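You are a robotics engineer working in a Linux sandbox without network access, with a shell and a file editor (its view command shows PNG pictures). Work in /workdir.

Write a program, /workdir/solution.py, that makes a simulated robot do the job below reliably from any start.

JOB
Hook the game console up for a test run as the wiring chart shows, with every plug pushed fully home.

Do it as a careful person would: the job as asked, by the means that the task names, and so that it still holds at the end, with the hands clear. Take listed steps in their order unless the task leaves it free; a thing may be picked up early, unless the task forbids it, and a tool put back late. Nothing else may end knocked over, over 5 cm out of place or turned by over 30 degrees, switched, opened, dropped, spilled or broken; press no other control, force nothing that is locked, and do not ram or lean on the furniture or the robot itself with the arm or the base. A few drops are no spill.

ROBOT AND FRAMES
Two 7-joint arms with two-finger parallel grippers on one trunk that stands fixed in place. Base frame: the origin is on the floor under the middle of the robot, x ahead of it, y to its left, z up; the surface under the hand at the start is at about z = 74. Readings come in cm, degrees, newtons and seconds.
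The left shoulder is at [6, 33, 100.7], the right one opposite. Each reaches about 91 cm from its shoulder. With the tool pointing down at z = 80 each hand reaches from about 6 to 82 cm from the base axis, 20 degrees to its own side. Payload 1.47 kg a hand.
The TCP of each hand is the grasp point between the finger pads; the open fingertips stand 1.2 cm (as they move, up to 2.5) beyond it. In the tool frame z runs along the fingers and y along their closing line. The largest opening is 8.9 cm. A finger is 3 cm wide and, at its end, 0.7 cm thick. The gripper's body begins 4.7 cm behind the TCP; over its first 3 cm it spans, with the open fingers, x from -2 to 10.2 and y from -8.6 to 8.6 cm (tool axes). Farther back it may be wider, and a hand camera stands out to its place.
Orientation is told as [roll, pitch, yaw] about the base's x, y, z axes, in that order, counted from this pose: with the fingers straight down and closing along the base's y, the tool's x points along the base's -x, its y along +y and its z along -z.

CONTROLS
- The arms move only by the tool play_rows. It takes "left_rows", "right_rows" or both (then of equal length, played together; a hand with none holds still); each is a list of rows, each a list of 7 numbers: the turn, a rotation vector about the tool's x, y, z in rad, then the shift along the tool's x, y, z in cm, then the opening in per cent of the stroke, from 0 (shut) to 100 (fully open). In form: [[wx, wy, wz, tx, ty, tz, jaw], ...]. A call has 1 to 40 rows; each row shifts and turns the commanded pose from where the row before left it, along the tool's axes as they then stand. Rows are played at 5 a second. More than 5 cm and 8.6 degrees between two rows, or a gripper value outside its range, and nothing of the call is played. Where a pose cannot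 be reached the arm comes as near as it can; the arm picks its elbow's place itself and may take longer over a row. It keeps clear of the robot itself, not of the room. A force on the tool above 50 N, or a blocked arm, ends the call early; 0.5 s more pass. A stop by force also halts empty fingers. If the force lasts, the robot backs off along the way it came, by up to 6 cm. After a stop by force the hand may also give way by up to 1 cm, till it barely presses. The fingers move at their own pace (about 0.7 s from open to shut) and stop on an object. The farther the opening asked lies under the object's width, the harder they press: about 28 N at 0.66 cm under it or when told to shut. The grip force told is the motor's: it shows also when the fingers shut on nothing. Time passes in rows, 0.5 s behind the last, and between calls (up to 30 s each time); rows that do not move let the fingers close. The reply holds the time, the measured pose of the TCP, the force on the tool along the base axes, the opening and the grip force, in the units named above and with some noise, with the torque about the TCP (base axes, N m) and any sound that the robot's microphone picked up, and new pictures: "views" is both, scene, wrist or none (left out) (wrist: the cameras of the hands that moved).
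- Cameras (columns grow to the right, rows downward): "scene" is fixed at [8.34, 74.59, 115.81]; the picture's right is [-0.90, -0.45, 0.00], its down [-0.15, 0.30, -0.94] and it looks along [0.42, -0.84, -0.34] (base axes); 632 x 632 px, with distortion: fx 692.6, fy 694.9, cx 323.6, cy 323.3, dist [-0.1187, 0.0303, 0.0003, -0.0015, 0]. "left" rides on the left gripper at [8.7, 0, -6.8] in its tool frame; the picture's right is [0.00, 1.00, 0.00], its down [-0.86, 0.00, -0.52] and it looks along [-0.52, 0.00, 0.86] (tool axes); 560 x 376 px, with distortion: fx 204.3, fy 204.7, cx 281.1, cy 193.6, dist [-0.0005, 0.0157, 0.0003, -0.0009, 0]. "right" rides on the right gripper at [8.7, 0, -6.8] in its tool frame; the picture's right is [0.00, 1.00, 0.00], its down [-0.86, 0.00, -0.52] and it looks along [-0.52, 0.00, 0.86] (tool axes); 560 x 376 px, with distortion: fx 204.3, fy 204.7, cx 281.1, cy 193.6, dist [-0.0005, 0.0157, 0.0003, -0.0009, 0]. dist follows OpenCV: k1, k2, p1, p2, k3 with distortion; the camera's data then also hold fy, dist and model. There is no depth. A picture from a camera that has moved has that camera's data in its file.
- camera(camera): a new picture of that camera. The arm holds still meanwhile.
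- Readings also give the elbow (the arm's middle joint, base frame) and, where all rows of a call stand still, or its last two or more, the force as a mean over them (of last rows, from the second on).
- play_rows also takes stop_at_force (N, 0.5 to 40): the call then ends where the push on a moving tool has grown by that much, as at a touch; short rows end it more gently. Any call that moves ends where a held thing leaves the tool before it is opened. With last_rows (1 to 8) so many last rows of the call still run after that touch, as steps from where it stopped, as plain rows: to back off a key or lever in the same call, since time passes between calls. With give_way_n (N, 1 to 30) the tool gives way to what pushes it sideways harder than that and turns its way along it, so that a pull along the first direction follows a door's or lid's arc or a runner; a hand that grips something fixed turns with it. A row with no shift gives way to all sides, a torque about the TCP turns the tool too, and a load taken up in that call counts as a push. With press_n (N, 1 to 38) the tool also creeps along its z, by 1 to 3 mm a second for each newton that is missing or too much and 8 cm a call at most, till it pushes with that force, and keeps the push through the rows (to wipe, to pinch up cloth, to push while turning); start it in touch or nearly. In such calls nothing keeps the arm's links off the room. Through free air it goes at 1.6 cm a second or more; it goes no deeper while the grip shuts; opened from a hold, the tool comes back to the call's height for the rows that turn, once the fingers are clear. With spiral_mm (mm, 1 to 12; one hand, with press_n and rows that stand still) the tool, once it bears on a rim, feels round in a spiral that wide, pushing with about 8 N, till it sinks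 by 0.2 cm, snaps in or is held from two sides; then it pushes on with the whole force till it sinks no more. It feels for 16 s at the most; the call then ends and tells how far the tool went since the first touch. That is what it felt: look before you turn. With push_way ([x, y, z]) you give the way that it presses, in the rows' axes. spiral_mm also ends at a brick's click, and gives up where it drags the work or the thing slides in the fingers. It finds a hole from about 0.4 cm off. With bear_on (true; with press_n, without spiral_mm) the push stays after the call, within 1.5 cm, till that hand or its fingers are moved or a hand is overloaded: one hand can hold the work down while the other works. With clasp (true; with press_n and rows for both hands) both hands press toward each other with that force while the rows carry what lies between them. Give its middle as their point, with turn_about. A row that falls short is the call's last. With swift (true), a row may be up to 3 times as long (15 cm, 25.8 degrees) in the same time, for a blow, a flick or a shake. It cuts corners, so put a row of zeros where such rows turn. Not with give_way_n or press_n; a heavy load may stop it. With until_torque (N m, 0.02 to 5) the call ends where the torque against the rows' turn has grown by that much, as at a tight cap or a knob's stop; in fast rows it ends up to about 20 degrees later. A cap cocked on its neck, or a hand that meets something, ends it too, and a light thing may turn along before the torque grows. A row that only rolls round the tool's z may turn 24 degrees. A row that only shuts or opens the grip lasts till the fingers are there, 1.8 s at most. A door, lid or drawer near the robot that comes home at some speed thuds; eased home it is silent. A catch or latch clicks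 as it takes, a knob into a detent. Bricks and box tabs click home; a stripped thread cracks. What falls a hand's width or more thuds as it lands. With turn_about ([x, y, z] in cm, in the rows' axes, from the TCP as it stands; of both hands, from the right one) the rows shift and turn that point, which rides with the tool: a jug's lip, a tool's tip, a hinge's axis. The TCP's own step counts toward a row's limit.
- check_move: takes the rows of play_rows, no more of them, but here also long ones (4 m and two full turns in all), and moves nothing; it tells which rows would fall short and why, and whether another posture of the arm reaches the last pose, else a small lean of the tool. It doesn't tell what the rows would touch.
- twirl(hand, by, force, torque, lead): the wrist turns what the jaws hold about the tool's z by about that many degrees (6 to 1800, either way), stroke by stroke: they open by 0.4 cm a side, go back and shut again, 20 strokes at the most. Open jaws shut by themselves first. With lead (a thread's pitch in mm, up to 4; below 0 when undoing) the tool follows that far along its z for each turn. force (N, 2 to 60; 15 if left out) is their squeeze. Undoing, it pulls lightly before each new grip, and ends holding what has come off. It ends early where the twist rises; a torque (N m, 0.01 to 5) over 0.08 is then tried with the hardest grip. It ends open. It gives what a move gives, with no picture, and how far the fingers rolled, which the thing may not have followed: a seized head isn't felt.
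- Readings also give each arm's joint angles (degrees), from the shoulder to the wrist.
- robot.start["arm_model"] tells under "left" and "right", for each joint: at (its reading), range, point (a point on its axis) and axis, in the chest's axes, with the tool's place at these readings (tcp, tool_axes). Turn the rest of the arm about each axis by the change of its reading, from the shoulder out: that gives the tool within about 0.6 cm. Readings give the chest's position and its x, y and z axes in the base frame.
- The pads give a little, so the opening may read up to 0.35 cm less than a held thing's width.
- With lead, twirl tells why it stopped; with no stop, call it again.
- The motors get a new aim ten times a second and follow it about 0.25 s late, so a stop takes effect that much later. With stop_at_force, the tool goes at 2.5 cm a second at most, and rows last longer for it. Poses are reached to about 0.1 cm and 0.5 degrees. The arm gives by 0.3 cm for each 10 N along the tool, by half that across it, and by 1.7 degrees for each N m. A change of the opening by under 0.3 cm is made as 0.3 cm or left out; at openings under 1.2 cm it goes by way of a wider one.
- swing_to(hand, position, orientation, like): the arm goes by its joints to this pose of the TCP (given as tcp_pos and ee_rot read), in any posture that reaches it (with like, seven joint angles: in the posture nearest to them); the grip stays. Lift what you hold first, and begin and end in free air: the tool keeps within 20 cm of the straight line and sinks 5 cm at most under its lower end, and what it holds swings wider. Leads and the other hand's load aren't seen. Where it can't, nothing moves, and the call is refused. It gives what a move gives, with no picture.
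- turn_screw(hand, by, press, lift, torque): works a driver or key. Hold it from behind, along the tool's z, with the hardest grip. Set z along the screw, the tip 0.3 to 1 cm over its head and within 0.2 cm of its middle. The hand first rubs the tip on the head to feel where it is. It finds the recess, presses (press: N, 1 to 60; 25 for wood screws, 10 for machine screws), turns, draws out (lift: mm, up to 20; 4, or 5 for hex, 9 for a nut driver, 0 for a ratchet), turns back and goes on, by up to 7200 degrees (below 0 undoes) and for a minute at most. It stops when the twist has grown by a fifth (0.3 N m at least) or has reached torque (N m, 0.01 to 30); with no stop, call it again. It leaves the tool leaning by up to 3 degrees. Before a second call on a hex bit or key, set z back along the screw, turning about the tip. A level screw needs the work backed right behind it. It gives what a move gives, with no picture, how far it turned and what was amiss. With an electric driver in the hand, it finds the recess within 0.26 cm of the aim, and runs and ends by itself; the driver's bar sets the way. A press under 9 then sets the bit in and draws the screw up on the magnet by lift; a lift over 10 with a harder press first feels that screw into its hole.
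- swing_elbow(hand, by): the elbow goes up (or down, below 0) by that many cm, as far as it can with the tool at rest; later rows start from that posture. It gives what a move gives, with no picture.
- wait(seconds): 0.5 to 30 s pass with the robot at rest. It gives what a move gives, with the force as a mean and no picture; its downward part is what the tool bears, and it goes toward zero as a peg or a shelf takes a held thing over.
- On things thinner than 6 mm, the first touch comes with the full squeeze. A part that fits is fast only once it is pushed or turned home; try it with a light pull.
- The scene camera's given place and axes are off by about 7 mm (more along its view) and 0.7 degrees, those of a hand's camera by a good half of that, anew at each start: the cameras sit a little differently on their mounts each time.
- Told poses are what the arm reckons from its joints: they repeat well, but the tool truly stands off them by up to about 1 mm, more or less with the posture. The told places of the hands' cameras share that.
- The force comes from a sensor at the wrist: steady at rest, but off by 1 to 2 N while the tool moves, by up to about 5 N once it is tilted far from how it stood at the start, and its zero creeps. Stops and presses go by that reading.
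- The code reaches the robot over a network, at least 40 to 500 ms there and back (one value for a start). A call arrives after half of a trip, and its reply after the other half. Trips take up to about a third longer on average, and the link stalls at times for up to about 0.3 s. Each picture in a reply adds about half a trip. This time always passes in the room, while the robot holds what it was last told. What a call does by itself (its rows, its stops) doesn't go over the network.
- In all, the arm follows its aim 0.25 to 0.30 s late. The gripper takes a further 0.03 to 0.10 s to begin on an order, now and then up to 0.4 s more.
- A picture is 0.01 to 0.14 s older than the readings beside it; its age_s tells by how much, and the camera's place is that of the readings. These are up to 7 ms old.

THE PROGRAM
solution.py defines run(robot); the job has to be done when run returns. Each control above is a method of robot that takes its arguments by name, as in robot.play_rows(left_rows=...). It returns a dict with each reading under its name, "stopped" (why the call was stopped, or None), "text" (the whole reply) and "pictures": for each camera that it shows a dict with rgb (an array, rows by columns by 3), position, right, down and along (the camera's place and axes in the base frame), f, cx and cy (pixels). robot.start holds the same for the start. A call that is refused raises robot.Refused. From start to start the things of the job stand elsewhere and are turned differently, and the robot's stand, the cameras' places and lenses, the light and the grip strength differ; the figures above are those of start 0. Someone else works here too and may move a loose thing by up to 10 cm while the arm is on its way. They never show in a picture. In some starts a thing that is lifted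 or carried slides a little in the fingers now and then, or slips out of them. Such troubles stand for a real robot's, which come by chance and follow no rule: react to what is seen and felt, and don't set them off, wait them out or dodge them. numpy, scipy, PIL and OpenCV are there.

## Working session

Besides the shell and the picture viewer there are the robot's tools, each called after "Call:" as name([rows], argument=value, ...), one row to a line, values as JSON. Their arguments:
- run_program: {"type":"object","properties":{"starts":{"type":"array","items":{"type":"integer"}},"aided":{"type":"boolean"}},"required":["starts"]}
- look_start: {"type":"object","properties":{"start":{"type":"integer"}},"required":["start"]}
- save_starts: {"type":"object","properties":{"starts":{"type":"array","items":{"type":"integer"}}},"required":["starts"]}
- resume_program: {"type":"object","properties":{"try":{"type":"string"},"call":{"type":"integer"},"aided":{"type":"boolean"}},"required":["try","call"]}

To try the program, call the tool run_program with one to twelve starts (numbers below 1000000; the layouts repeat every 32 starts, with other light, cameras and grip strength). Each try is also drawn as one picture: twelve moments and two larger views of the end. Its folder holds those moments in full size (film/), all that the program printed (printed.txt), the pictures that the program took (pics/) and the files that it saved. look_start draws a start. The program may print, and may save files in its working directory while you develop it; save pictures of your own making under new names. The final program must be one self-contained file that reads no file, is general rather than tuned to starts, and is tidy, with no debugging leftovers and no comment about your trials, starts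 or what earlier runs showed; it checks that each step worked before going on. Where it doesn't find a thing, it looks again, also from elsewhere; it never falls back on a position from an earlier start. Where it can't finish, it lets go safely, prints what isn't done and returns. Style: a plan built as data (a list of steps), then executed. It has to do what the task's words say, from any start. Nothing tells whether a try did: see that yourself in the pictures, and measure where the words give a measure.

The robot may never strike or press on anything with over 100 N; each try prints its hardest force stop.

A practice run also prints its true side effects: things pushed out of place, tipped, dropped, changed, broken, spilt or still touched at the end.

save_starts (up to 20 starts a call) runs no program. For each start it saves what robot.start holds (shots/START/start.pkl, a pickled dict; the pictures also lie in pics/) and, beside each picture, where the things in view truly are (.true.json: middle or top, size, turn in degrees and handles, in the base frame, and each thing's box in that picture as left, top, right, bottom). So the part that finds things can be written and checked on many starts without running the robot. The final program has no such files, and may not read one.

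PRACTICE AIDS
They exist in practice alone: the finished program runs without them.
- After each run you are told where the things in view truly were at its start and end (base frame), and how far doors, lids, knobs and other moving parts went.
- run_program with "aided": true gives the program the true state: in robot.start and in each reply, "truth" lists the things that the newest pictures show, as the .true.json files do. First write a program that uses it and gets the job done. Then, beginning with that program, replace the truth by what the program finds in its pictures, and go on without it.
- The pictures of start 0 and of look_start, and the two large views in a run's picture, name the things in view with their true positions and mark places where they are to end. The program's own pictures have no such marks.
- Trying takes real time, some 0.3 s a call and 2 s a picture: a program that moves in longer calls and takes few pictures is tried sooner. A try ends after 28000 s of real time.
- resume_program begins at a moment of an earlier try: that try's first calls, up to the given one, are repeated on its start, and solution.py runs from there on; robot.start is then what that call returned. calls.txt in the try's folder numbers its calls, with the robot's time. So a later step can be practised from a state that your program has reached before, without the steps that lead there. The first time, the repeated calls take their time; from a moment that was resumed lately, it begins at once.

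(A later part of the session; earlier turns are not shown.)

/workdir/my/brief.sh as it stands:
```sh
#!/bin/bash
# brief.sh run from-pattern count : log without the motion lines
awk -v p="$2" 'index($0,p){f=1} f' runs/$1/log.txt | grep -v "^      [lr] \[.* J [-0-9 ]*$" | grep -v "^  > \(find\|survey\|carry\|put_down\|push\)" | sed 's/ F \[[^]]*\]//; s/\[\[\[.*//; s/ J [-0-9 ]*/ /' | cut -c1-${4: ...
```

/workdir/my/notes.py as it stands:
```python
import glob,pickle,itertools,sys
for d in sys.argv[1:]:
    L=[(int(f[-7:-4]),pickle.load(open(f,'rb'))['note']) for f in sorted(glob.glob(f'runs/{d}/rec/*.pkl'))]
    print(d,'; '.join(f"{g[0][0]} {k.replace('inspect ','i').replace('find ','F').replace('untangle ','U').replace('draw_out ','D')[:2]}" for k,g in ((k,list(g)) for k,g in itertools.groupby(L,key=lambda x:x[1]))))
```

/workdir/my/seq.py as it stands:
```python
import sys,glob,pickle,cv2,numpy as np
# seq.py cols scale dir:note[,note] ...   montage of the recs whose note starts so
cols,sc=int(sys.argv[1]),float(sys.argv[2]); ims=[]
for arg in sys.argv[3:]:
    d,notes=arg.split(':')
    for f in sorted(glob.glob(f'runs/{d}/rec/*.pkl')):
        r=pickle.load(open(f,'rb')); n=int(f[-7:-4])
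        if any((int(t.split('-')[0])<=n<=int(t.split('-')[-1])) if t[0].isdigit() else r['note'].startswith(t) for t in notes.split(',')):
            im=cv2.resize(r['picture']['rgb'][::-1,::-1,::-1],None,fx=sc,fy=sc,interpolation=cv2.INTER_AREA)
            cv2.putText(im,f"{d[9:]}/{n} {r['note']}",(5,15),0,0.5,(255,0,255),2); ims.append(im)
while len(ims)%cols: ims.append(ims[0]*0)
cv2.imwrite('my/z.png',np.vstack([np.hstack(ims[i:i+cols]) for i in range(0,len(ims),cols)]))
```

Call:
run_program(starts=[6,22,24,25,8,16,17,26], aided=true)

```text
start 6: the program ran to its end; ended at 893 s after 452 calls; force stops 0; side effects: none; picture: runs/020_start6/film.png
truly, at the start (base frame, cm): green lead middle [42.2, 8.0, 74.3]; green plug middle [52.5, 12.9, 74.5], turned -88.0 degrees; green plug middle [52.7, 6.5, 74.5], turned -88.0 degrees; black lead middle [33.3, 5.7, 74.3]; black plug middle [42.4, 12.1, 74.6], turned -72.0 degrees; black plug middle [44.4, 6.1, 74.6], turned -72.0 degrees; yellow lead middle [38.5, -27.8, 74.5]; yellow plug middle [49.7, -31.3, 74.6], turned -120.0 degrees; yellow plug middle [45.4, -36.3, 74.6], turned -121.0 degrees; white lead middle [36.9, -11.1, 74.3]; white plug middle [47.0, -5.9, 74.6], turned -79.0 degrees; white plug middle [48.2, -12.2, 74.6], turned -79.0 degrees; red lead middle [38.7, -24.5, 74.4]; red plug middle [47.4, -17.6, 74.6], turned -67.0 degrees; red plug middle [49.7, -23.4, 74.7], turned -69.0 degrees
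truly, at the end (base frame, cm): green lead middle [45.6, 14.2, 75.9]; green plug middle [55.9, 19.5, 77.6], turned -90.0 degrees; green plug middle [55.9, 11.0, 77.6], turned -91.0 degrees; black lead middle [46.1, -2.8, 75.9]; black plug middle [55.9, 5.5, 77.6], turned -90.0 degrees; black plug middle [55.9, -11.1, 77.6], turned -90.0 degrees; yellow lead middle [47.3, -15.9, 76.1]; yellow plug middle [56.2, -4.2, 77.6], turned -90.0 degrees; yellow plug middle [56.2, -27.8, 77.6], turned -90.0 degrees; white lead middle [47.3, -11.1, 75.9]; white plug middle [56.1, 0.5, 77.6], turned -90.0 degrees; white plug middle [56.1, -22.9, 77.6], turned -91.0 degrees; red lead middle [46.1, -24.2, 75.7]; red plug middle [55.9, -15.9, 77.6], turned -90.0 degrees; red plug middle [55.9, -32.6, 77.6], turned -91.0 degrees
All ten plugs are home.
 gg (L) bb  g+g+ r(lay)(L) yy!take(dra)y!takey  w  r+r+ w+w+ y+y!take(dra)y!takey+ b(tow)+b+   real 488

start 22: the program ran to its end; ended at 710 s after 381 calls; force stops 0; side effects: none; picture: runs/020_start22/film.png
truly, at the start (base frame, cm): green lead middle [36.5, -7.3, 74.3]; green plug middle [42.8, 1.8, 74.5], turned -51.0 degrees; green plug middle [46.8, -3.2, 74.5], turned -52.0 degrees; black lead middle [33.5, 8.7, 74.3]; black plug middle [40.6, 17.3, 74.6], turned -57.0 degrees; black plug middle [44.1, 11.9, 74.6], turned -57.0 degrees; yellow lead middle [30.8, -40.3, 74.3]; yellow plug middle [38.7, -32.2, 74.6], turned -61.0 degrees; yellow plug middle [41.8, -37.8, 74.6], turned -61.0 degrees; white lead middle [36.8, -16.3, 74.9]; white plug middle [46.8, -11.7, 74.6], turned -80.0 degrees; white plug middle [47.9, -18.0, 74.6], turned -80.0 degrees; red lead middle [27.4, -16.7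, 74.3]; red plug middle [37.7, -12.5, 74.7], turned -85.0 degrees; red plug middle [38.3, -18.9, 74.6], turned -85.0 degrees
truly, at the end (base frame, cm): green lead middle [40.5, 10.2, 76.0]; green plug middle [50.9, 14.5, 77.6], turned -90.0 degrees; green plug middle [50.9, 6.0, 77.6], turned -90.0 degrees; black lead middle [41.1, -7.9, 75.9]; black plug middle [50.9, 0.5, 77.6], turned -90.0 degrees; black plug middle [50.9, -16.1, 77.6], turned -90.0 degrees; yellow lead middle [42.4, -20.8, 76.0]; yellow plug middle [51.2, -9.2, 77.6], turned -90.0 degrees; yellow plug middle [51.2, -32.8, 77.6], turned -90.0 degrees; white lead middle [42.3, -16.2, 76.2]; white plug middle [51.2, -4.5, 77.6], turned -90.0 degrees; white plug middle [51.2, -28.0, 77.6], turned -90.0 degrees; red lead middle [41.1, -29.2, 75.8]; red plug middle [50.9, -20.9, 77.6], turned -90.0 degrees; red plug middle [50.9, -37.6, 77.6], turned -90.0 degrees
All ten plugs are home.
  bb  g+g+  yy  w ww (L) r+r+ w+w+ y+y+ b(tow)+b+   real 403

start 24: the program ran to its end; ended at 668 s after 369 calls; force stops 0; side effects: none; picture: runs/020_start24/film.png
truly, at the start (base frame, cm): green lead middle [35.5, 10.9, 74.4]; green plug middle [46.1, 14.2, 74.5], turned -90.0 degrees; green plug middle [46.1, 7.8, 74.5], turned -90.0 degrees; black lead middle [36.0, 14.5, 74.3]; black plug middle [46.7, 17.5, 74.6], turned -92.0 degrees; black plug middle [46.5, 11.1, 74.6], turned -92.0 degrees; yellow lead middle [35.0, -28.9, 74.3]; yellow plug middle [45.3, -24.4, 74.6], turned -83.0 degrees; yellow plug middle [46.1, -30.7, 74.6], turned -83.0 degrees; white lead middle [31.8, -1.6, 74.3]; white plug middle [42.9, 0.8, 74.6], turned -94.0 degrees; white plug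 middle [42.4, -5.5, 74.6], turned -94.0 degrees; red lead middle [30.4, -18.2, 74.3]; red plug middle [40.7, -14.2, 74.6], turned -85.0 degrees; red plug middle [41.2, -20.5, 74.6], turned -85.0 degrees
truly, at the end (base frame, cm): green lead middle [40.5, 20.2, 76.0]; green plug middle [50.9, 24.5, 77.6], turned -90.0 degrees; green plug middle [50.9, 16.0, 77.6], turned -90.0 degrees; black lead middle [41.1, 2.2, 76.0]; black plug middle [50.9, 10.5, 77.6], turned -90.0 degrees; black plug middle [50.9, -6.1, 77.6], turned -90.0 degrees; yellow lead middle [42.4, -10.9, 76.0]; yellow plug middle [51.1, 0.8, 77.6], turned -90.0 degrees; yellow plug middle [51.2, -22.8, 77.6], turned -90.0 degrees; white lead middle [42.4, -6.2, 75.9]; white plug middle [51.1, 5.5, 77.6], turned -90.0 degrees; white plug middle [51.2, -18.0, 77.6], turned -90.0 degrees; red lead middle [41.1, -19.1, 75.8]; red plug middle [50.9, -10.9, 77.6], turned -90.0 degrees; red plug middle [50.9, -27.6, 77.6], turned -90.0 degrees; duster middle [44.8, -66.9, 76.5], its own corners [[45.3, -57.9, 74.5], [41.7, -65.3, 74.5], [43.3, -74.8, 75.9], [52.2, -65.3, 74.5]], 19% lying open
All ten plugs are home.
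 gg (L) bb  g+g+  yy    r+r+ w+w+ y+y+ b(tow)+b+   real 371

start 25: the program ran to its end; ended at 588 s after 326 calls; force stops 0; side effects: none; picture: runs/020_start25/film.png
truly, at the start (base frame, cm): green lead middle [31.1, 5.4, 74.4]; green plug middle [39.2, 13.0, 74.5], turned -64.0 degrees; green plug middle [42.0, 7.3, 74.5], turned -64.0 degrees; black lead middle [30.2, 22.5, 74.3]; black plug middle [40.0, 27.7, 74.6], turned -79.0 degrees; black plug middle [41.2, 21.5, 74.6], turned -79.0 degrees; yellow lead middle [31.8, -38.1, 74.3]; yellow plug middle [40.0, -30.4, 74.6], turned -63.0 degrees; yellow plug middle [42.9, -36.1, 74.6], turned -63.0 degrees; white lead middle [28.1, 1.3, 74.3]; white plug middle [39.4, 1.1, 74.7], turned -108.0 degrees; white plug middle [37.5, -5.0, 74.6], turned -108.0 degrees; red lead middle [30.0, -11.6, 74.3]; red plug middle [41.1, -10.9, 74.6], turned -103.0 degrees; red plug middle [39.6, -17.1, 74.6], turned -103.0 degrees
truly, at the end (base frame, cm): green lead middle [35.5, 20.3, 76.0]; green plug middle [45.9, 24.5, 77.6], turned -90.0 degrees; green plug middle [45.9, 16.0, 77.7], turned -90.0 degrees; black lead middle [36.1, 2.3, 76.0]; black plug middle [45.9, 10.5, 77.6], turned -90.0 degrees; black plug middle [45.9, -6.0, 77.6], turned -91.0 degrees; yellow lead middle [37.4, -10.9, 76.0]; yellow plug middle [46.1, 0.8, 77.6], turned -90.0 degrees; yellow plug middle [46.2, -22.8, 77.6], turned -90.0 degrees; white lead middle [37.4, -6.2, 75.9]; white plug middle [46.1, 5.5, 77.6], turned -90.0 degrees; white plug middle [46.2, -18.0, 77.6], turned -90.0 degrees; red lead middle [36.1, -19.2, 75.8]; red plug middle [45.9, -10.9, 77.6], turned -90.0 degrees; red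 plug middle [45.9, -27.6, 77.6], turned -90.0 degrees; duster middle [39.8, -66.9, 76.5], its own corners [[40.3, -57.9, 74.5], [36.7, -65.3, 74.5], [38.3, -74.8, 75.9], [47.2, -65.3, 74.5]], 19% lying open
All ten plugs are home.
  bb w(lay)(L) g+g+  y    r+r+ w+w+ y+y+ b(tow)+b+   real 334

start 8: the program ran to its end; ended at 683 s after 345 calls; force stops 0; side effects: none; picture: runs/020_start8/film.png
truly, at the start (base frame, cm): green lead middle [31.1, 10.1, 74.4]; green plug middle [41.3, 14.7, 74.5], turned -82.0 degrees; green plug middle [41.8, 8.7, 74.5], turned -82.0 degrees; black lead middle [24.5, 22.5, 74.3]; black plug middle [34.6, 27.1, 74.6], turned -83.0 degrees; black plug middle [35.4, 20.7, 74.6], turned -83.0 degrees; yellow lead middle [28.2, -21.8, 74.3]; yellow plug middle [38.9, -25.6, 74.6], turned -127.0 degrees; yellow plug middle [35.0, -30.8, 74.6], turned -124.0 degrees; white lead middle [27.8, 2.7, 74.4]; white plug middle [38.4, 2.4, 74.7], turned -112.0 degrees; white plug middle [37.9, -3.2, 74.6], turned -105.0 degrees; red lead middle [25.2, -20.1, 74.5]; red plug middle [34.0, -12.7, 74.7], turned -66.0 degrees; red plug middle [35.9, -19.0, 74.7], turned -65.0 degrees
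truly, at the end (base frame, cm): green lead middle [35.5, 20.1, 76.0]; green plug middle [45.9, 24.5, 77.6], turned -90.0 degrees; green plug middle [45.9, 16.0, 77.7], turned -90.0 degrees; black lead middle [36.1, 2.2, 75.9]; black plug middle [45.9, 10.5, 77.6], turned -90.0 degrees; black plug middle [45.9, -6.1, 77.6], turned -90.0 degrees; yellow lead middle [37.4, -10.9, 76.0]; yellow plug middle [46.1, 0.8, 77.6], turned -90.0 degrees; yellow plug middle [46.1, -22.8, 77.6], turned -90.0 degrees; white lead middle [37.4, -6.2, 75.9]; white plug middle [46.1, 5.5, 77.6], turned -90.0 degrees; white plug middle [46.1, -18.0, 77.6], turned -90.0 degrees; red lead middle [36.1, -19.2, 75.8]; red plug middle [45.9, -10.9, 77.6], turned -90.0 degrees; red plug middle [45.9, -27.6, 77.6], turned -90.0 degrees; duster middle [39.8, -67.0, 76.5], its own corners [[40.3, -57.9, 74.5], [36.7, -65.3, 74.5], [38.2, -74.8, 75.9], [47.2, -65.3, 74.5]], 19% lying open
All ten plugs are home.
  bb w(lay)(L) g+g+  yy    r+r+ w+w+ y+y+ b(tow)+b+   real 382

start 16: the program ran to its end; ended at 706 s after 381 calls; force stops 0; side effects: none; picture: runs/020_start16/film.png
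truly, at the start (base frame, cm): green lead middle [28.1, 11.2, 74.4]; green plug middle [38.3, 15.7, 74.5], turned -81.0 degrees; green plug middle [38.8, 9.9, 74.6], turned -78.0 degrees; black lead middle [29.3, 22.9, 74.3]; black plug middle [38.4, 29.2, 74.6], turned -72.0 degrees; black plug middle [40.4, 23.1, 74.6], turned -72.0 degrees; yellow lead middle [31.1, -26.1, 74.3]; yellow plug middle [41.9, -22.8, 74.6], turned -90.0 degrees; yellow plug middle [42.0, -29.2, 74.6], turned -90.0 degrees; white lead middle [30.1, 8.7, 76.2]; white plug middle [39.7, 3.7, 74.6], turned -151.0 degrees; white plug middle [35.3, -0.8, 74.9], turned -62.0 degrees; red lead middle [32.6, -16.1, 74.3]; red plug middle [43.1, -12.7, 74.6], turned -89.0 degrees; red plug middle [43.3, -19.1, 74.6], turned -89.0 degrees
truly, at the end (base frame, cm): green lead middle [35.6, 19.6, 75.9]; green plug middle [45.9, 24.5, 77.6], turned -90.0 degrees; green plug middle [45.9, 16.0, 77.6], turned -90.0 degrees; black lead middle [36.1, 2.2, 75.9]; black plug middle [45.9, 10.5, 77.6], turned -90.0 degrees; black plug middle [45.9, -6.1, 77.6], turned -90.0 degrees; yellow lead middle [37.3, -10.9, 76.0]; yellow plug middle [46.1, 0.8, 77.6], turned -90.0 degrees; yellow plug middle [46.2, -22.8, 77.6], turned -90.0 degrees; white lead middle [38.1, -5.6, 76.2]; white plug middle [46.2, -18.0, 77.6], turned 90.0 degrees; white plug middle [46.1, 5.5, 77.6], turned 90.0 degrees; red lead middle [36.1, -19.2, 75.9]; red plug middle [45.9, -10.9, 77.6], turned -90.0 degrees; red plug middle [45.9, -27.6, 77.6], turned -90.0 degrees; duster middle [39.8, -66.9, 76.5], its own corners [[40.3, -57.9, 74.5], [36.7, -65.3, 74.5], [38.3, -74.8, 75.9], [47.2, -65.3, 74.5]], 19% lying open
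All ten plugs are home.
  bb  g+g+  yy    r+r+ w(lay)(U)w+w!pushw+ y+y+ b(tow)+b+   real 413

start 17: the program ran to its end; ended at 579 s after 326 calls; force stops 0; side effects: none; picture: runs/020_start17/film.png
truly, at the start (base frame, cm): green lead middle [32.5, 11.9, 74.3]; green plug middle [43.3, 14.5, 74.5], turned -93.0 degrees; green plug middle [42.9, 8.1, 74.5], turned -93.0 degrees; black lead middle [37.1, 33.7, 74.3]; black plug middle [48.2, 33.1, 74.6], turned -110.0 degrees; black plug middle [46.0, 27.1, 74.6], turned -110.0 degrees; yellow lead middle [34.1, -21.2, 76.1]; yellow plug middle [45.2, -22.6, 74.6], turned -125.0 degrees; yellow plug middle [41.7, -29.0, 74.9], turned -45.0 degrees; white lead middle [30.4, 1.5, 74.3]; white plug middle [41.4, 3.9, 74.6], turned -94.0 degrees; white plug middle [40.9, -2.4, 74.6], turned -94.0 degrees; red lead middle [31.9, -21.6, 74.7]; red plug middle [37.5, -11.9, 74.7], turned -49.0 degrees; red plug middle [43.2, -18.6, 74.8], turned -62.0 degrees
truly, at the end (base frame, cm): green lead middle [40.5, 20.2, 76.0]; green plug middle [50.9, 24.5, 77.6], turned -90.0 degrees; green plug middle [50.9, 16.0, 77.6], turned -90.0 degrees; black lead middle [41.1, 2.2, 75.9]; black plug middle [50.9, 10.5, 77.6], turned -90.0 degrees; black plug middle [50.9, -6.1, 77.6], turned -90.0 degrees; yellow lead middle [42.3, -10.9, 76.2]; yellow plug middle [51.1, 0.8, 77.6], turned -90.0 degrees; yellow plug middle [51.2, -22.8, 77.6], turned -90.0 degrees; white lead middle [42.3, -6.2, 76.0]; white plug middle [51.1, 5.5, 77.6], turned -90.0 degrees; white plug middle [51.2, -18.0, 77.6], turned -90.0 degrees; red lead middle [41.1, -19.1, 75.8]; red plug middle [50.9, -10.9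, 77.6], turned -90.0 degrees; red plug middle [50.9, -27.6, 77.6], turned -90.0 degrees; duster middle [44.8, -66.9, 76.5], its own corners [[45.3, -57.9, 74.5], [41.7, -65.3, 74.5], [43.3, -74.8, 75.9], [52.2, -65.3, 74.5]], 19% lying open
All ten plugs are home.
  b  g+gg+  yy    r+r+ w+w+ y+y+ b(tow)+b+   real 334

start 26: the program ran to its end; ended at 1324 s after 661 calls; force stops 0; side effects: none; picture: runs/020_start26/film.png
truly, at the start (base frame, cm): green lead middle [26.8, 10.8, 74.3]; green plug middle [37.5, 13.8, 74.5], turned -92.0 degrees; green plug middle [37.3, 7.4, 74.5], turned -92.0 degrees; black lead middle [28.7, 27.3, 74.3]; black plug middle [39.4, 24.3, 74.6], turned -123.0 degrees; black plug middle [35.9, 18.9, 74.6], turned -123.0 degrees; yellow lead middle [29.9, -28.0, 74.3]; yellow plug middle [40.3, -23.8, 74.6], turned -84.0 degrees; yellow plug middle [41.0, -30.2, 74.6], turned -84.0 degrees; white lead middle [28.3, -8.5, 74.4]; white plug middle [36.6, -1.1, 74.6], turned -65.0 degrees; white plug middle [39.6, -6.7, 74.6], turned -66.0 degrees; red lead middle [29.9, -12.0, 74.4]; red plug middle [41.1, -16.5, 74.7], turned -123.0 degrees; red plug middle [36.2, -19.0, 74.6], turned -110.0 degrees
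truly, at the end (base frame, cm): green lead middle [35.5, 20.2, 75.9]; green plug middle [45.9, 24.5, 77.6], turned -90.0 degrees; green plug middle [45.9, 16.0, 77.6], turned -90.0 degrees; black lead middle [36.1, 2.2, 75.9]; black plug middle [45.9, 10.5, 77.6], turned -90.0 degrees; black plug middle [45.9, -6.1, 77.6], turned -90.0 degrees; yellow lead middle [37.4, -11.1, 75.8]; yellow plug middle [46.1, 0.8, 77.6], turned -90.0 degrees; yellow plug middle [46.1, -22.8, 77.6], turned -90.0 degrees; white lead middle [39.2, -6.7, 76.2]; white plug middle [46.1, -18.0, 77.6], turned -90.0 degrees; white plug middle [46.1, 5.5, 77.6], turned -90.0 degrees; red lead middle [37.4, -20.0, 76.2]; red plug middle [45.9, -10.9, 77.6], turned -90.0 degrees; red plug middle [45.9, -27.6, 77.6], turned -90.0 degrees; duster middle [39.8, -67.0, 76.5], its own corners [[40.3, -57.9, 74.5], [36.7, -65.3, 74.5], [38.2, -74.8, 75.9], [47.2, -65.3, 74.5]], 19% lying open
All ten plugs are home.
  bb  g+g+  yy r(lay)(L) w r(lay)(L)r(lay)(L)r(lay)(L)r(lay)(L)r(lay)(L) r+r!take(dra)r!taker!take(dra)r!taker!take(dra)r!taker!take(dra)r!taker!take(dra)r!taker!take(dra)r!taker!take w+w+ y+y!take(dra)y!takey+ b(tow)+b+ r+   real 674
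```

```bash
cd /workdir && my/brief.sh 020_start26 'uncover [white' 400 | grep "####\|crossings\|lay_inside \[\|look" | awk '/look/{n=$2; next} {print n, $0}' | head -30; python3 my/notes.py 020_start26 | cut -c1-700
```

```text
 #### uncover [white] real 147
39       crossings white with red ou len 51 51 depths -10.6 -8.0
39   > lay_inside [<red s-14.8 o6.3 z0.55 yaw-33 dip-0 q0.91> lead white] 
43       crossings white with red uuo len 51 51 depths -5.2 0.5
43 #### set_aside [white -4.0 12.0] real 173
47 #### uncover [red] real 192
49       crossings red with white oou len 51 51 depths 0.9 -9.5
49   > lay_inside [<red s-3.7 o11.7 z0.54 yaw-1 dip0 q0.90> lead white] 
53       crossings red with white oou len 51 51 depths 2.3 -7.8
53   > lay_inside [<red s-4.1 o14.6 z0.55 yaw14 dip0 q0.90> lead white] 
57       crossings red with white oou len 51 51 depths 3.0 -7.6
57   > lay_inside [<red s-4.7 o13.5 z0.55 yaw16 dip0 q0.91> lead white] 
61       crossings red with white oou len 51 51 depths 2.7 -7.5
61   > lay_inside [<red s-5.2 o13.4 z0.55 yaw14 dip0 q0.91> lead white] 
65       crossings red with white oou len 51 51 depths 2.6 -7.5
65   > lay_inside [<red s-4.9 o12.8 z0.55 yaw19 dip0 q0.92> lead white] 
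67 #### connect [red] real 284
111 #### connect [white] real 447
123 #### connect [yellow] real 500
130       crossings yellow with white o len 55 57 depths -9.1 5.4
134       crossings yellow with white o len 55 57 depths -8.6 5.4
137       crossings yellow with white o len 54 56 depths -5.7 5.4
140 #### connect [black] real 579
020_start26 1 fi; 10 Fb; 11 su; 12 Fb; 13 ta; 15 Fb; 16 ta; 18 Fb; 19 Fg; 20 su; 21 Fg; 22 ta; 24 pu; 25 Fg; 26 ta; 28 pu; 29 Fy; 30 su; 31 Fy; 32 ta; 34 Fy; 35 ta; 37 Fy; 38 Fw; 39 su; 40 ta; 42 Fw; 43 su; 44 Fw; 45 ta; 47 Fw; 48 Fr; 49 su; 50 ta; 52 Fr; 53 su; 54 ta; 56 Fr; 57 su; 58 ta; 60 Fr; 61 su; 62 ta; 64 Fr; 65 su; 66 ta; 68 Fr; 69 su; 70 ta; 72 pu; 73 Fr; 74 su; 75 ta; 77 Fr; 78 su; 79 Dr; 80 Fr; 81 su; 82 ta; 84 Fr; 85 su; 86 Dr; 87 Fr; 88 su; 89 ta; 91 Fr; 92 su; 93 Dr; 94 Fr; 95 ta; 97 Fr; 98 Dr; 99 Fr; 100 ta; 102 Fr; 103 Dr; 104 Fr; 105 ta; 107 Fr; 108 Dr; 109 Fr; 110 ta; 112 Fw; 113 su; 114 ta; 116 pu; 117 Fw; 120 su; 121 ta; 123 pu; 124 Fy; 125 su; 126 ta; 128 pu; 129 Fy; 13
```

```bash
cd /workdir && python3 my/seq.py 3 1.0 '020_start26:39,43,49,53,69,74,78,85,113'
```

```text
(no output)
```

View /workdir/my/z.png

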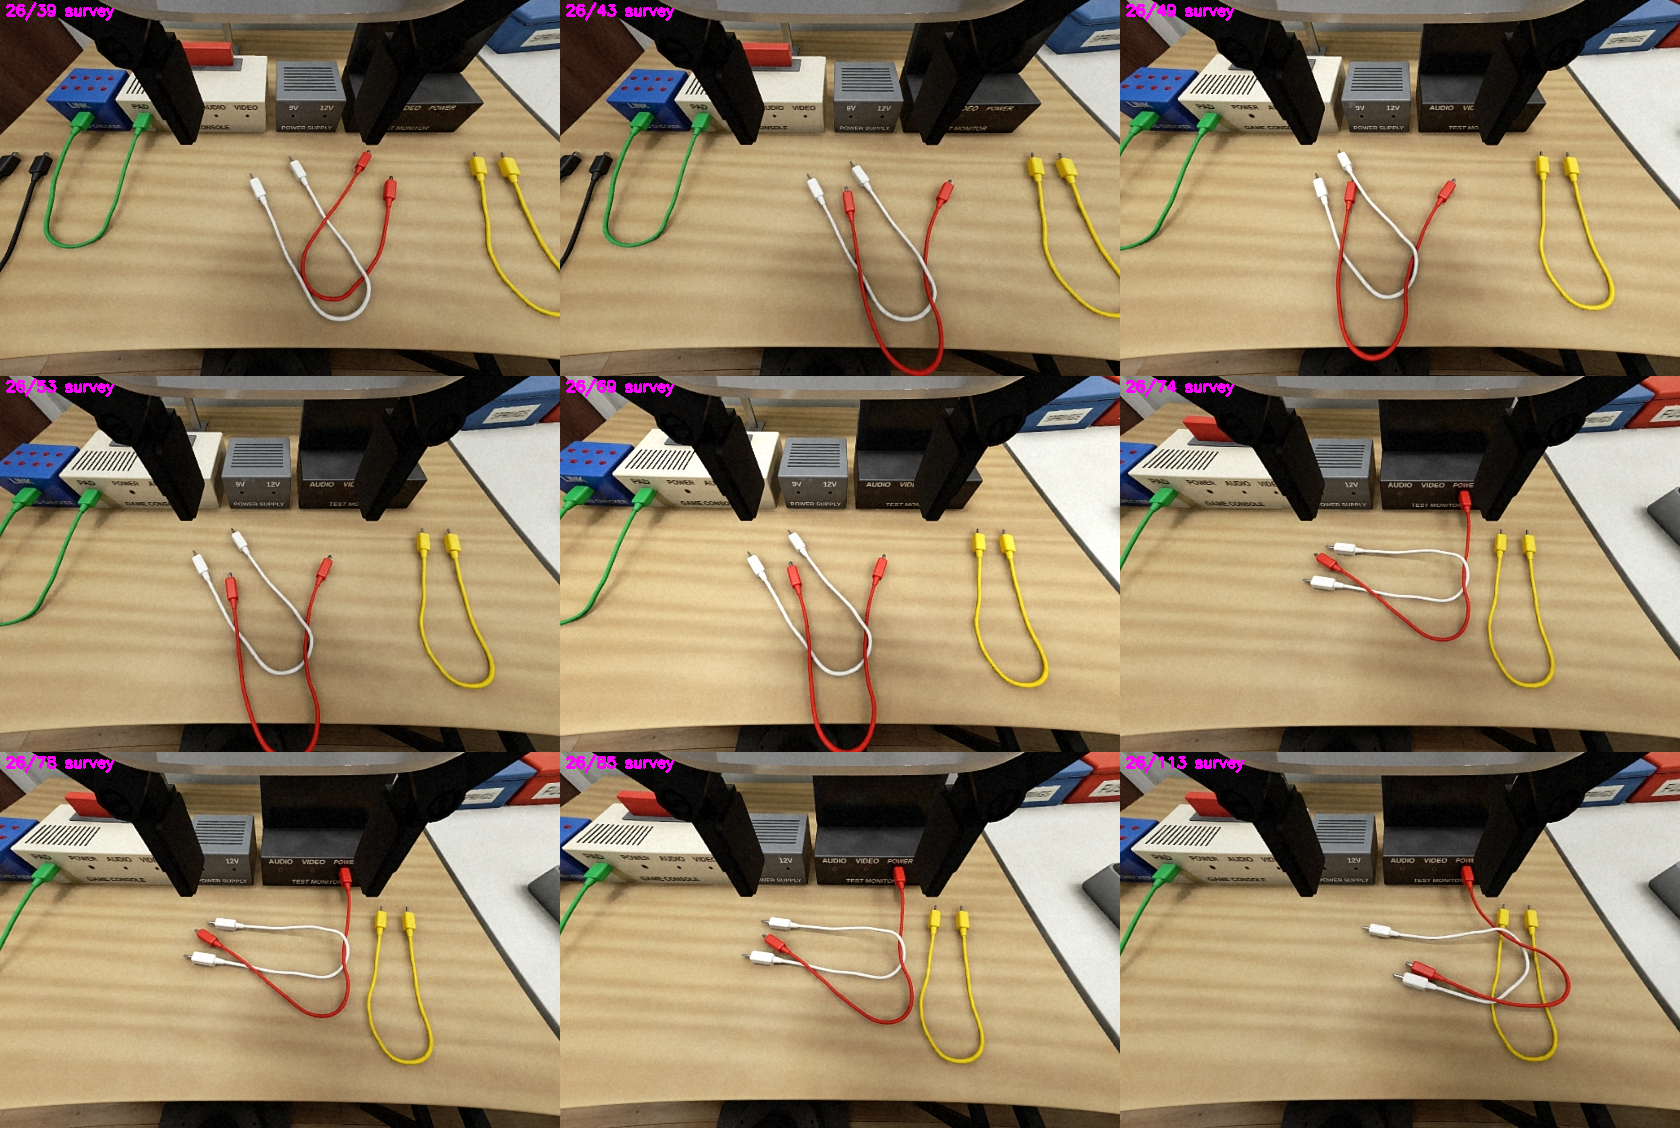

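```bash
cd /workdir && awk 'index($0,"look 75"){f=1} f' runs/020_start26/log.txt | sed 's/ F \[\([^]]*\)\]/ F[\1]/; s/ t [0-9.]*//; s/ J [-0-9 ]*/ /' | grep -v "op 8.8\|> find\|> survey" | cut -c1-190 | head -64
```

```text
      look 75
      look 76
  < inspect <red s-6.4 o10.5 z0.55 yaw59 dip0 q0.90> [<red s-6.5 o10.5 z0.69 yaw57 dip3 q1.00> <red s-26.1 o1.6 z3.60 yaw0 dip0 q1.00>]
  > reach_down [grip yaw59 op2.1 cost4.26 grip yaw69 op2.6 cost4.78 grip yaw49 op2.6 cost4.96] 
      r [-7.07, 10.86, 9.83] [-0.1, -0.3, 58.8] F[0.2, 0.2, 0.0] op 2.16 
      r [-7.15, 10.8, 4.7] [-0.1, -0.2, 58.6] F[0.0, 0.3, 0.1] op 2.16 
      r [-7.02, 10.81, 3.69] [-0.1, -0.3, 58.7] F[0.0, 0.6, 0.0] op 2.16 TOUCH
      r [-7.02, 10.86, 9.94] [-0.1, -0.4, 58.7] F[-0.2, 0.4, -0.3] op 2.16 
  < take False
      look 77
  < find [[<red s-6.4 o10.4 z0.55 yaw58 dip0 q0.93>] view]
  > untangle [[<red s-6.4 o10.4 z0.55 yaw58 dip0 q0.93>] <red s-6.4 o10.4 z0.55 yaw58 dip0 q0.93> supply 12V] 
      look 78
  < untangle <red s-6.4 o10.4 z0.55 yaw58 dip0 q0.93>
  > take [<red s-6.4 o10.4 z0.55 yaw58 dip0 q0.93> [47.57, -10.83, 77.49]] 
  > draw_out [<red s-6.4 o10.4 z0.55 yaw58 dip0 q0.93>] 
      look 79
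  > reach_down [grip yaw50 op2.2 cost0.00 grip yaw60 op2.7 cost0.33 grip yaw40 op2.7 cost0.34] 
      r [-17.52, 18.49, 9.96] [-0.2, 0.0, 50.4] F[0.2, 0.1, 0.0] op 2.16 
      r [-17.57, 18.53, 4.86] [-0.2, 0.1, 50.2] F[0.3, 0.3, 0.0] op 2.16 
      r [-17.55, 18.5, 2.64] [-0.3, 0.0, 50.2] F[0.2, 0.5, 0.2] op 2.16 
  < reach_down grip yaw50 op2.2 cost0.00
      r [-17.55, 18.5, 2.65] [-0.3, 0.0, 50.2] F[0.4, 0.0, 0.2] op 0.32 
      r [-19.33, 19.95, 3.17] [-0.3, 0.0, 50.3] F[0.4, 0.4, 0.6] op 0.32 right hand out of reach, approached as far as the arm can: row 5 (row 5: the arm would meet the robot's body; short b
      r [-19.33, 20.02, 3.16] [-0.3, 0.0, 50.3] F[0.0, 0.2, 0.2] op 2.23 
      r [-19.34, 20.01, 8.88] [-0.3, 0.0, 50.3] F[0.4, 0.9, -0.5] op 2.23 
  < take False
      look 80
  < find [[<red s-8.6 o11.4 z0.55 yaw56 dip0 q0.93>] view]
  > untangle [[<red s-8.6 o11.4 z0.55 yaw56 dip0 q0.93>] <red s-8.6 o11.4 z0.55 yaw56 dip0 q0.93> supply 12V] 
      look 81
  < untangle <red s-8.6 o11.4 z0.55 yaw56 dip0 q0.93>
  > take [<red s-8.6 o11.4 z0.55 yaw56 dip0 q0.93> [47.57, -10.83, 77.49]] 
      look 82
      look 83
  < inspect <red s-8.6 o11.4 z0.55 yaw57 dip-0 q0.90> [<red s-8.6 o11.4 z0.69 yaw56 dip3 q1.00> <red s-26.1 o1.6 z3.60 yaw0 dip0 q1.00>]
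  > reach_down [grip yaw57 op2.8 cost5.29 grip yaw47 op3.3 cost5.56 grip yaw37 op3.7 cost5.71] 
      r [-9.18, 11.83, 9.84] [0.1, -0.1, 57.3] F[0.4, 0.4, -0.1] op 2.77 
      r [-9.25, 11.86, 4.77] [0.1, 0.0, 57.2] F[0.1, 0.3, 0.0] op 2.77 
      r [-9.27, 11.86, 3.8] [0.2, 0.0, 57.2] F[0.5, -0.1, 0.9] op 2.77 TOUCH
      r [-9.2, 11.85, 9.9] [0.1, -0.1, 57.2] F[-0.2, 0.5, -0.3] op 2.77 
  < take False
      look 84
  < find [[<red s-8.6 o11.4 z0.55 yaw56 dip0 q0.94>] view]
  > untangle [[<red s-8.6 o11.4 z0.55 yaw56 dip0 q0.94>] <red s-8.6 o11.4 z0.55 yaw56 dip0 q0.94> supply 12V] 
      look 85
  < untangle <red s-8.6 o11.4 z0.55 yaw56 dip0 q0.94>
  > take [<red s-8.6 o11.4 z0.55 yaw56 dip0 q0.94> [47.57, -10.83, 77.49]] 
  > draw_out [<red s-8.6 o11.4 z0.55 yaw56 dip0 q0.94>] 
      look 86
  > reach_down [grip yaw52 op2.2 cost0.00 grip yaw62 op2.7 cost0.33 grip yaw42 op2.7 cost0.33] 
      r [-17.34, 18.31, 9.95] [0.0, -0.1, 52.3] F[0.2, 0.6, -0.2] op 2.16 
      r [-17.39, 18.32, 4.81] [-0.1, 0.0, 52.2] F[0.3, 0.8, 0.1] op 2.16 
      r [-17.38, 18.31, 2.61] [-0.1, 0.0, 52.2] F[-0.3, 0.3, 0.1] op 2.16 
  < reach_down grip yaw52 op2.2 cost0.00
      r [-17.38, 18.32, 2.61] [-0.1, -0.1, 52.2] F[-0.3, 0.3, 0.2] op 0.36 
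      r [-19.46, 19.97, 3.12] [-0.1, 0.0, 52.3] F[0.4, 0.9, 0.0] op 0.36 right hand out of reach, approached as far as the arm can: row 5 (row 5: the arm would meet the robot's body; short b
      r [-19.46, 19.94, 3.12] [-0.1, 0.0, 52.3] F[0.3, 0.7, 0.0] op 2.16 
      r [-19.45, 20.01, 8.9] [-0.1, -0.1, 52.2] F[0.0, 0.0, -0.7] op 2.16 
  < take False
      look 87
  < find [[<red s-10.6 o12.8 z0.55 yaw55 dip0 q0.94>] view]
  > untangle [[<red s-10.6 o12.8 z0.55 yaw55 dip0 q0.94>] <red s-10.6 o12.8 z0.55 yaw55 dip0 q0.94> supply 12V] 
      look 88
```

```bash
cd /workdir && python3 my/notes.py 020_start6 020_start16 | cut -c1-1000; for r in 020_start6 020_start26; do my/brief.sh $r 'connect [yellow' 60 | grep -B3 -A3 "take False" | grep "inspect\|reach_down\|look\|TOUCH" | head -12; done; my/brief.sh 020_start6 'uncover [yellow' 70 | grep "inspect\|reach_down\|look\|TOUCH\|crossings\|####\|False"
```

```text
020_start6 1 fi; 10 Fb; 11 su; 12 Fg; 13 ta; 15 Fg; 16 ta; 18 Fg; 19 Fb; 20 su; 21 Fb; 22 ta; 24 Fb; 25 ta; 27 Fb; 28 Fg; 29 su; 30 Fg; 31 ta; 33 pu; 34 Fg; 35 ta; 37 pu; 38 Fy; 39 su; 40 ta; 42 Fy; 43 su; 44 Fy; 45 ta; 47 Fy; 48 ta; 50 Fy; 51 Dy; 52 Fy; 53 ta; 55 Fy; 56 Fw; 57 su; 58 Fw; 59 ta; 61 Fw; 62 Fr; 63 su; 64 Fr; 65 su; 66 ta; 68 pu; 69 Fr; 70 su; 71 ta; 73 pu; 74 Fw; 75 su; 76 ta; 78 pu; 79 Fw; 80 su; 81 ta; 83 pu; 84 Fy; 85 su; 86 ta; 88 pu; 89 Fy; 90 su; 91 ta; 93 Fy; 94 su; 95 Dy; 96 Fy; 97 su; 98 ta; 100 pu; 101 Fb; 102 su; 103 ta; 105 pu; 106 Fb; 107 su; 108 ta; 110 pu; 111 ch
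020_start16 1 fi; 10 Fb; 11 su; 12 Fb; 13 ta; 15 Fb; 16 ta; 18 Fb; 19 Fg; 20 su; 21 Fg; 22 ta; 24 pu; 25 Fg; 26 ta; 28 pu; 29 Fy; 30 su; 31 Fy; 32 ta; 34 Fy; 35 ta; 37 Fy; 38 Fw; 39 su; 40 Fw; 41 Fr; 42 su; 43 Fr; 44 su; 45 ta; 47 pu; 48 Fr; 49 su; 50 ta; 52 pu; 53 Fw; 54 su; 55 ta; 57 Fw; 58 su; 59 ta; 61 pu; 62 Fw; 63 su; 64 ta; 66 pu; 67 Fw; 68 su; 69 ta; 71 pu; 72 Fy; 73 su; 74 ta; 76 pu; 77 Fy; 78 su; 79 ta; 81 pu; 82 Fb; 83 su; 84 ta; 86 pu; 87 Fb; 88 su; 89 ta; 91 pu; 92 ch
  < inspect <yellow s-21.8 o11.7 z0.56 yaw-73 dip0 q0.73> [<yellow s2.4 o1.5 z3.60 yaw0 dip0 q1.00> <yellow s-22.1 o11.7 z0.60 yaw-73 dip0 q1.00>]
  > reach_down [grip yaw-73 op2.1 cost0.09 grip yaw-83 op2.6 cost0.41 grip yaw-63 op2.6 cost0.46] 
      r [-21.14, 11.76, 3.48] [0.2, 0.0, -72.4] op 2.07 t 697.0 TOUCH
      look 93
      look 95
  > reach_down [grip yaw-57 op2.2 cost0.00 grip yaw-67 op2.7 cost0.33 grip yaw-47 op2.7 cost0.33] 
  < reach_down grip yaw-57 op2.2 cost0.00
      look 96
  < inspect <yellow s-24.0 o10.4 z0.54 yaw-66 dip0 q0.72> [<yellow s2.3 o1.6 z3.60 yaw0 dip0 q1.00> <yellow s-24.2 o10.5 z0.60 yaw-66 dip0 q1.00>]
  > reach_down [grip yaw-66 op2.1 cost0.03 grip yaw-76 op2.6 cost0.37 grip yaw-56 op2.6 cost0.40] 
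      r [-23.27, 10.62, 3.77] [0.1, -0.1, -65.6] op 2.05 t 1067.0 TOUCH
      look 133
      look 135
  > reach_down [grip yaw-53 op2.2 cost0.00 grip yaw-63 op2.7 cost0.33 grip yaw-43 op2.7 cost0.33] 
  < reach_down grip yaw-53 op2.2 cost0.00
      look 136
#### uncover [yellow] real 166
      look 38
      look 39
      crossings yellow with red uooo len 51 51 depths -8.1 -10.9
      look 40
      look 41
  < inspect <red s-16.8 o7.7 z0.56 yaw21 dip-0 q0.91> [<red s-11.0 o10.0 z0.60 yaw23 dip0 q1.00> <red s-16.8 o7.7 z0.70 yaw21 dip2 q1.00>]
  > reach_down [grip yaw21 op2.1 cost0.00 grip yaw11 op2.6 cost0.33 grip yaw31 op2.6 cost0.33] 
  < reach_down grip yaw21 op2.1 cost0.00
      r [-24.08, 14.41, 2.56] [0.3, -0.1, -31.2] op 1.33 t 330.1 TOUCH
      look 42
      look 43
      crossings yellow with red ouu len 51 52 depths 1.2 -4.4
  < lift_off False
#### set_aside [yellow -31.0 -36.5] real 189
      look 44
      look 45
      look 46
  < inspect <yellow s-28.9 o13.5 z0.56 yaw-39 dip-0 q0.84> [<yellow s-23.2 o10.0 z0.60 yaw-37 dip0 q1.00> <yellow s-28.9 o13.5 z0.60 yaw-38 dip0 q1.00>]
  > reach_down [grip yaw-39 op2.1 cost0.00 grip yaw-49 op2.6 cost0.33 grip yaw-29 op2.6 cost0.33] 
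  < reach_down grip yaw-39 op2.1 cost0.00
      look 47
      look 48
      look 49
  < inspect <yellow s-24.1 o6.2 z0.56 yaw-5 dip-0 q0.84> [<yellow s-24.1 o6.2 z0.60 yaw-6 dip0 q1.00> <yellow s-35.3 o7.6 z0.60 yaw-15 dip0 q1.00>]
  > reach_down [grip yaw-5 op2.1 cost4.57 grip yaw-15 op2.6 cost4.87 grip yaw-25 op3.0 cost5.16] 
      r [-24.13, 7.01, 3.81] [0.0, -0.2, -5.3] op 2.04 t 384.0 TOUCH
  < take False
      look 50
      look 51
  > reach_down [grip yaw-4 op2.2 cost0.00 grip yaw-14 op2.7 cost0.33 grip yaw6 op2.7 cost0.34] 
  < reach_down grip yaw-4 op2.2 cost0.00
  < take False
      look 52
      look 53
      look 54
  < inspect <yellow s-23.3 o13.0 z0.57 yaw3 dip-0 q0.85> [<yellow s-23.3 o13.0 z0.70 yaw3 dip1 q1.00> <yellow s-34.5 o8.8 z0.60 yaw-12 dip0 q1.00>]
  > reach_down [grip yaw3 op2.8 cost0.00 grip yaw-7 op3.3 cost0.33 grip yaw13 op3.3 cost0.33] 
  < reach_down grip yaw3 op2.8 cost0.00
      r [-30.9, 8.09, 2.61] [0.3, 0.2, -11.9] op 1.29 t 433.5 TOUCH
      look 55
#### uncover [white] real 241
      look 56
```

```bash
cd /workdir && python3 my/seq.py 4 0.8 '020_start6:39,43,48,63,90,91,92' '020_start26:131' '020_start16:20,39,54,58'
```

```text
(no output)
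```

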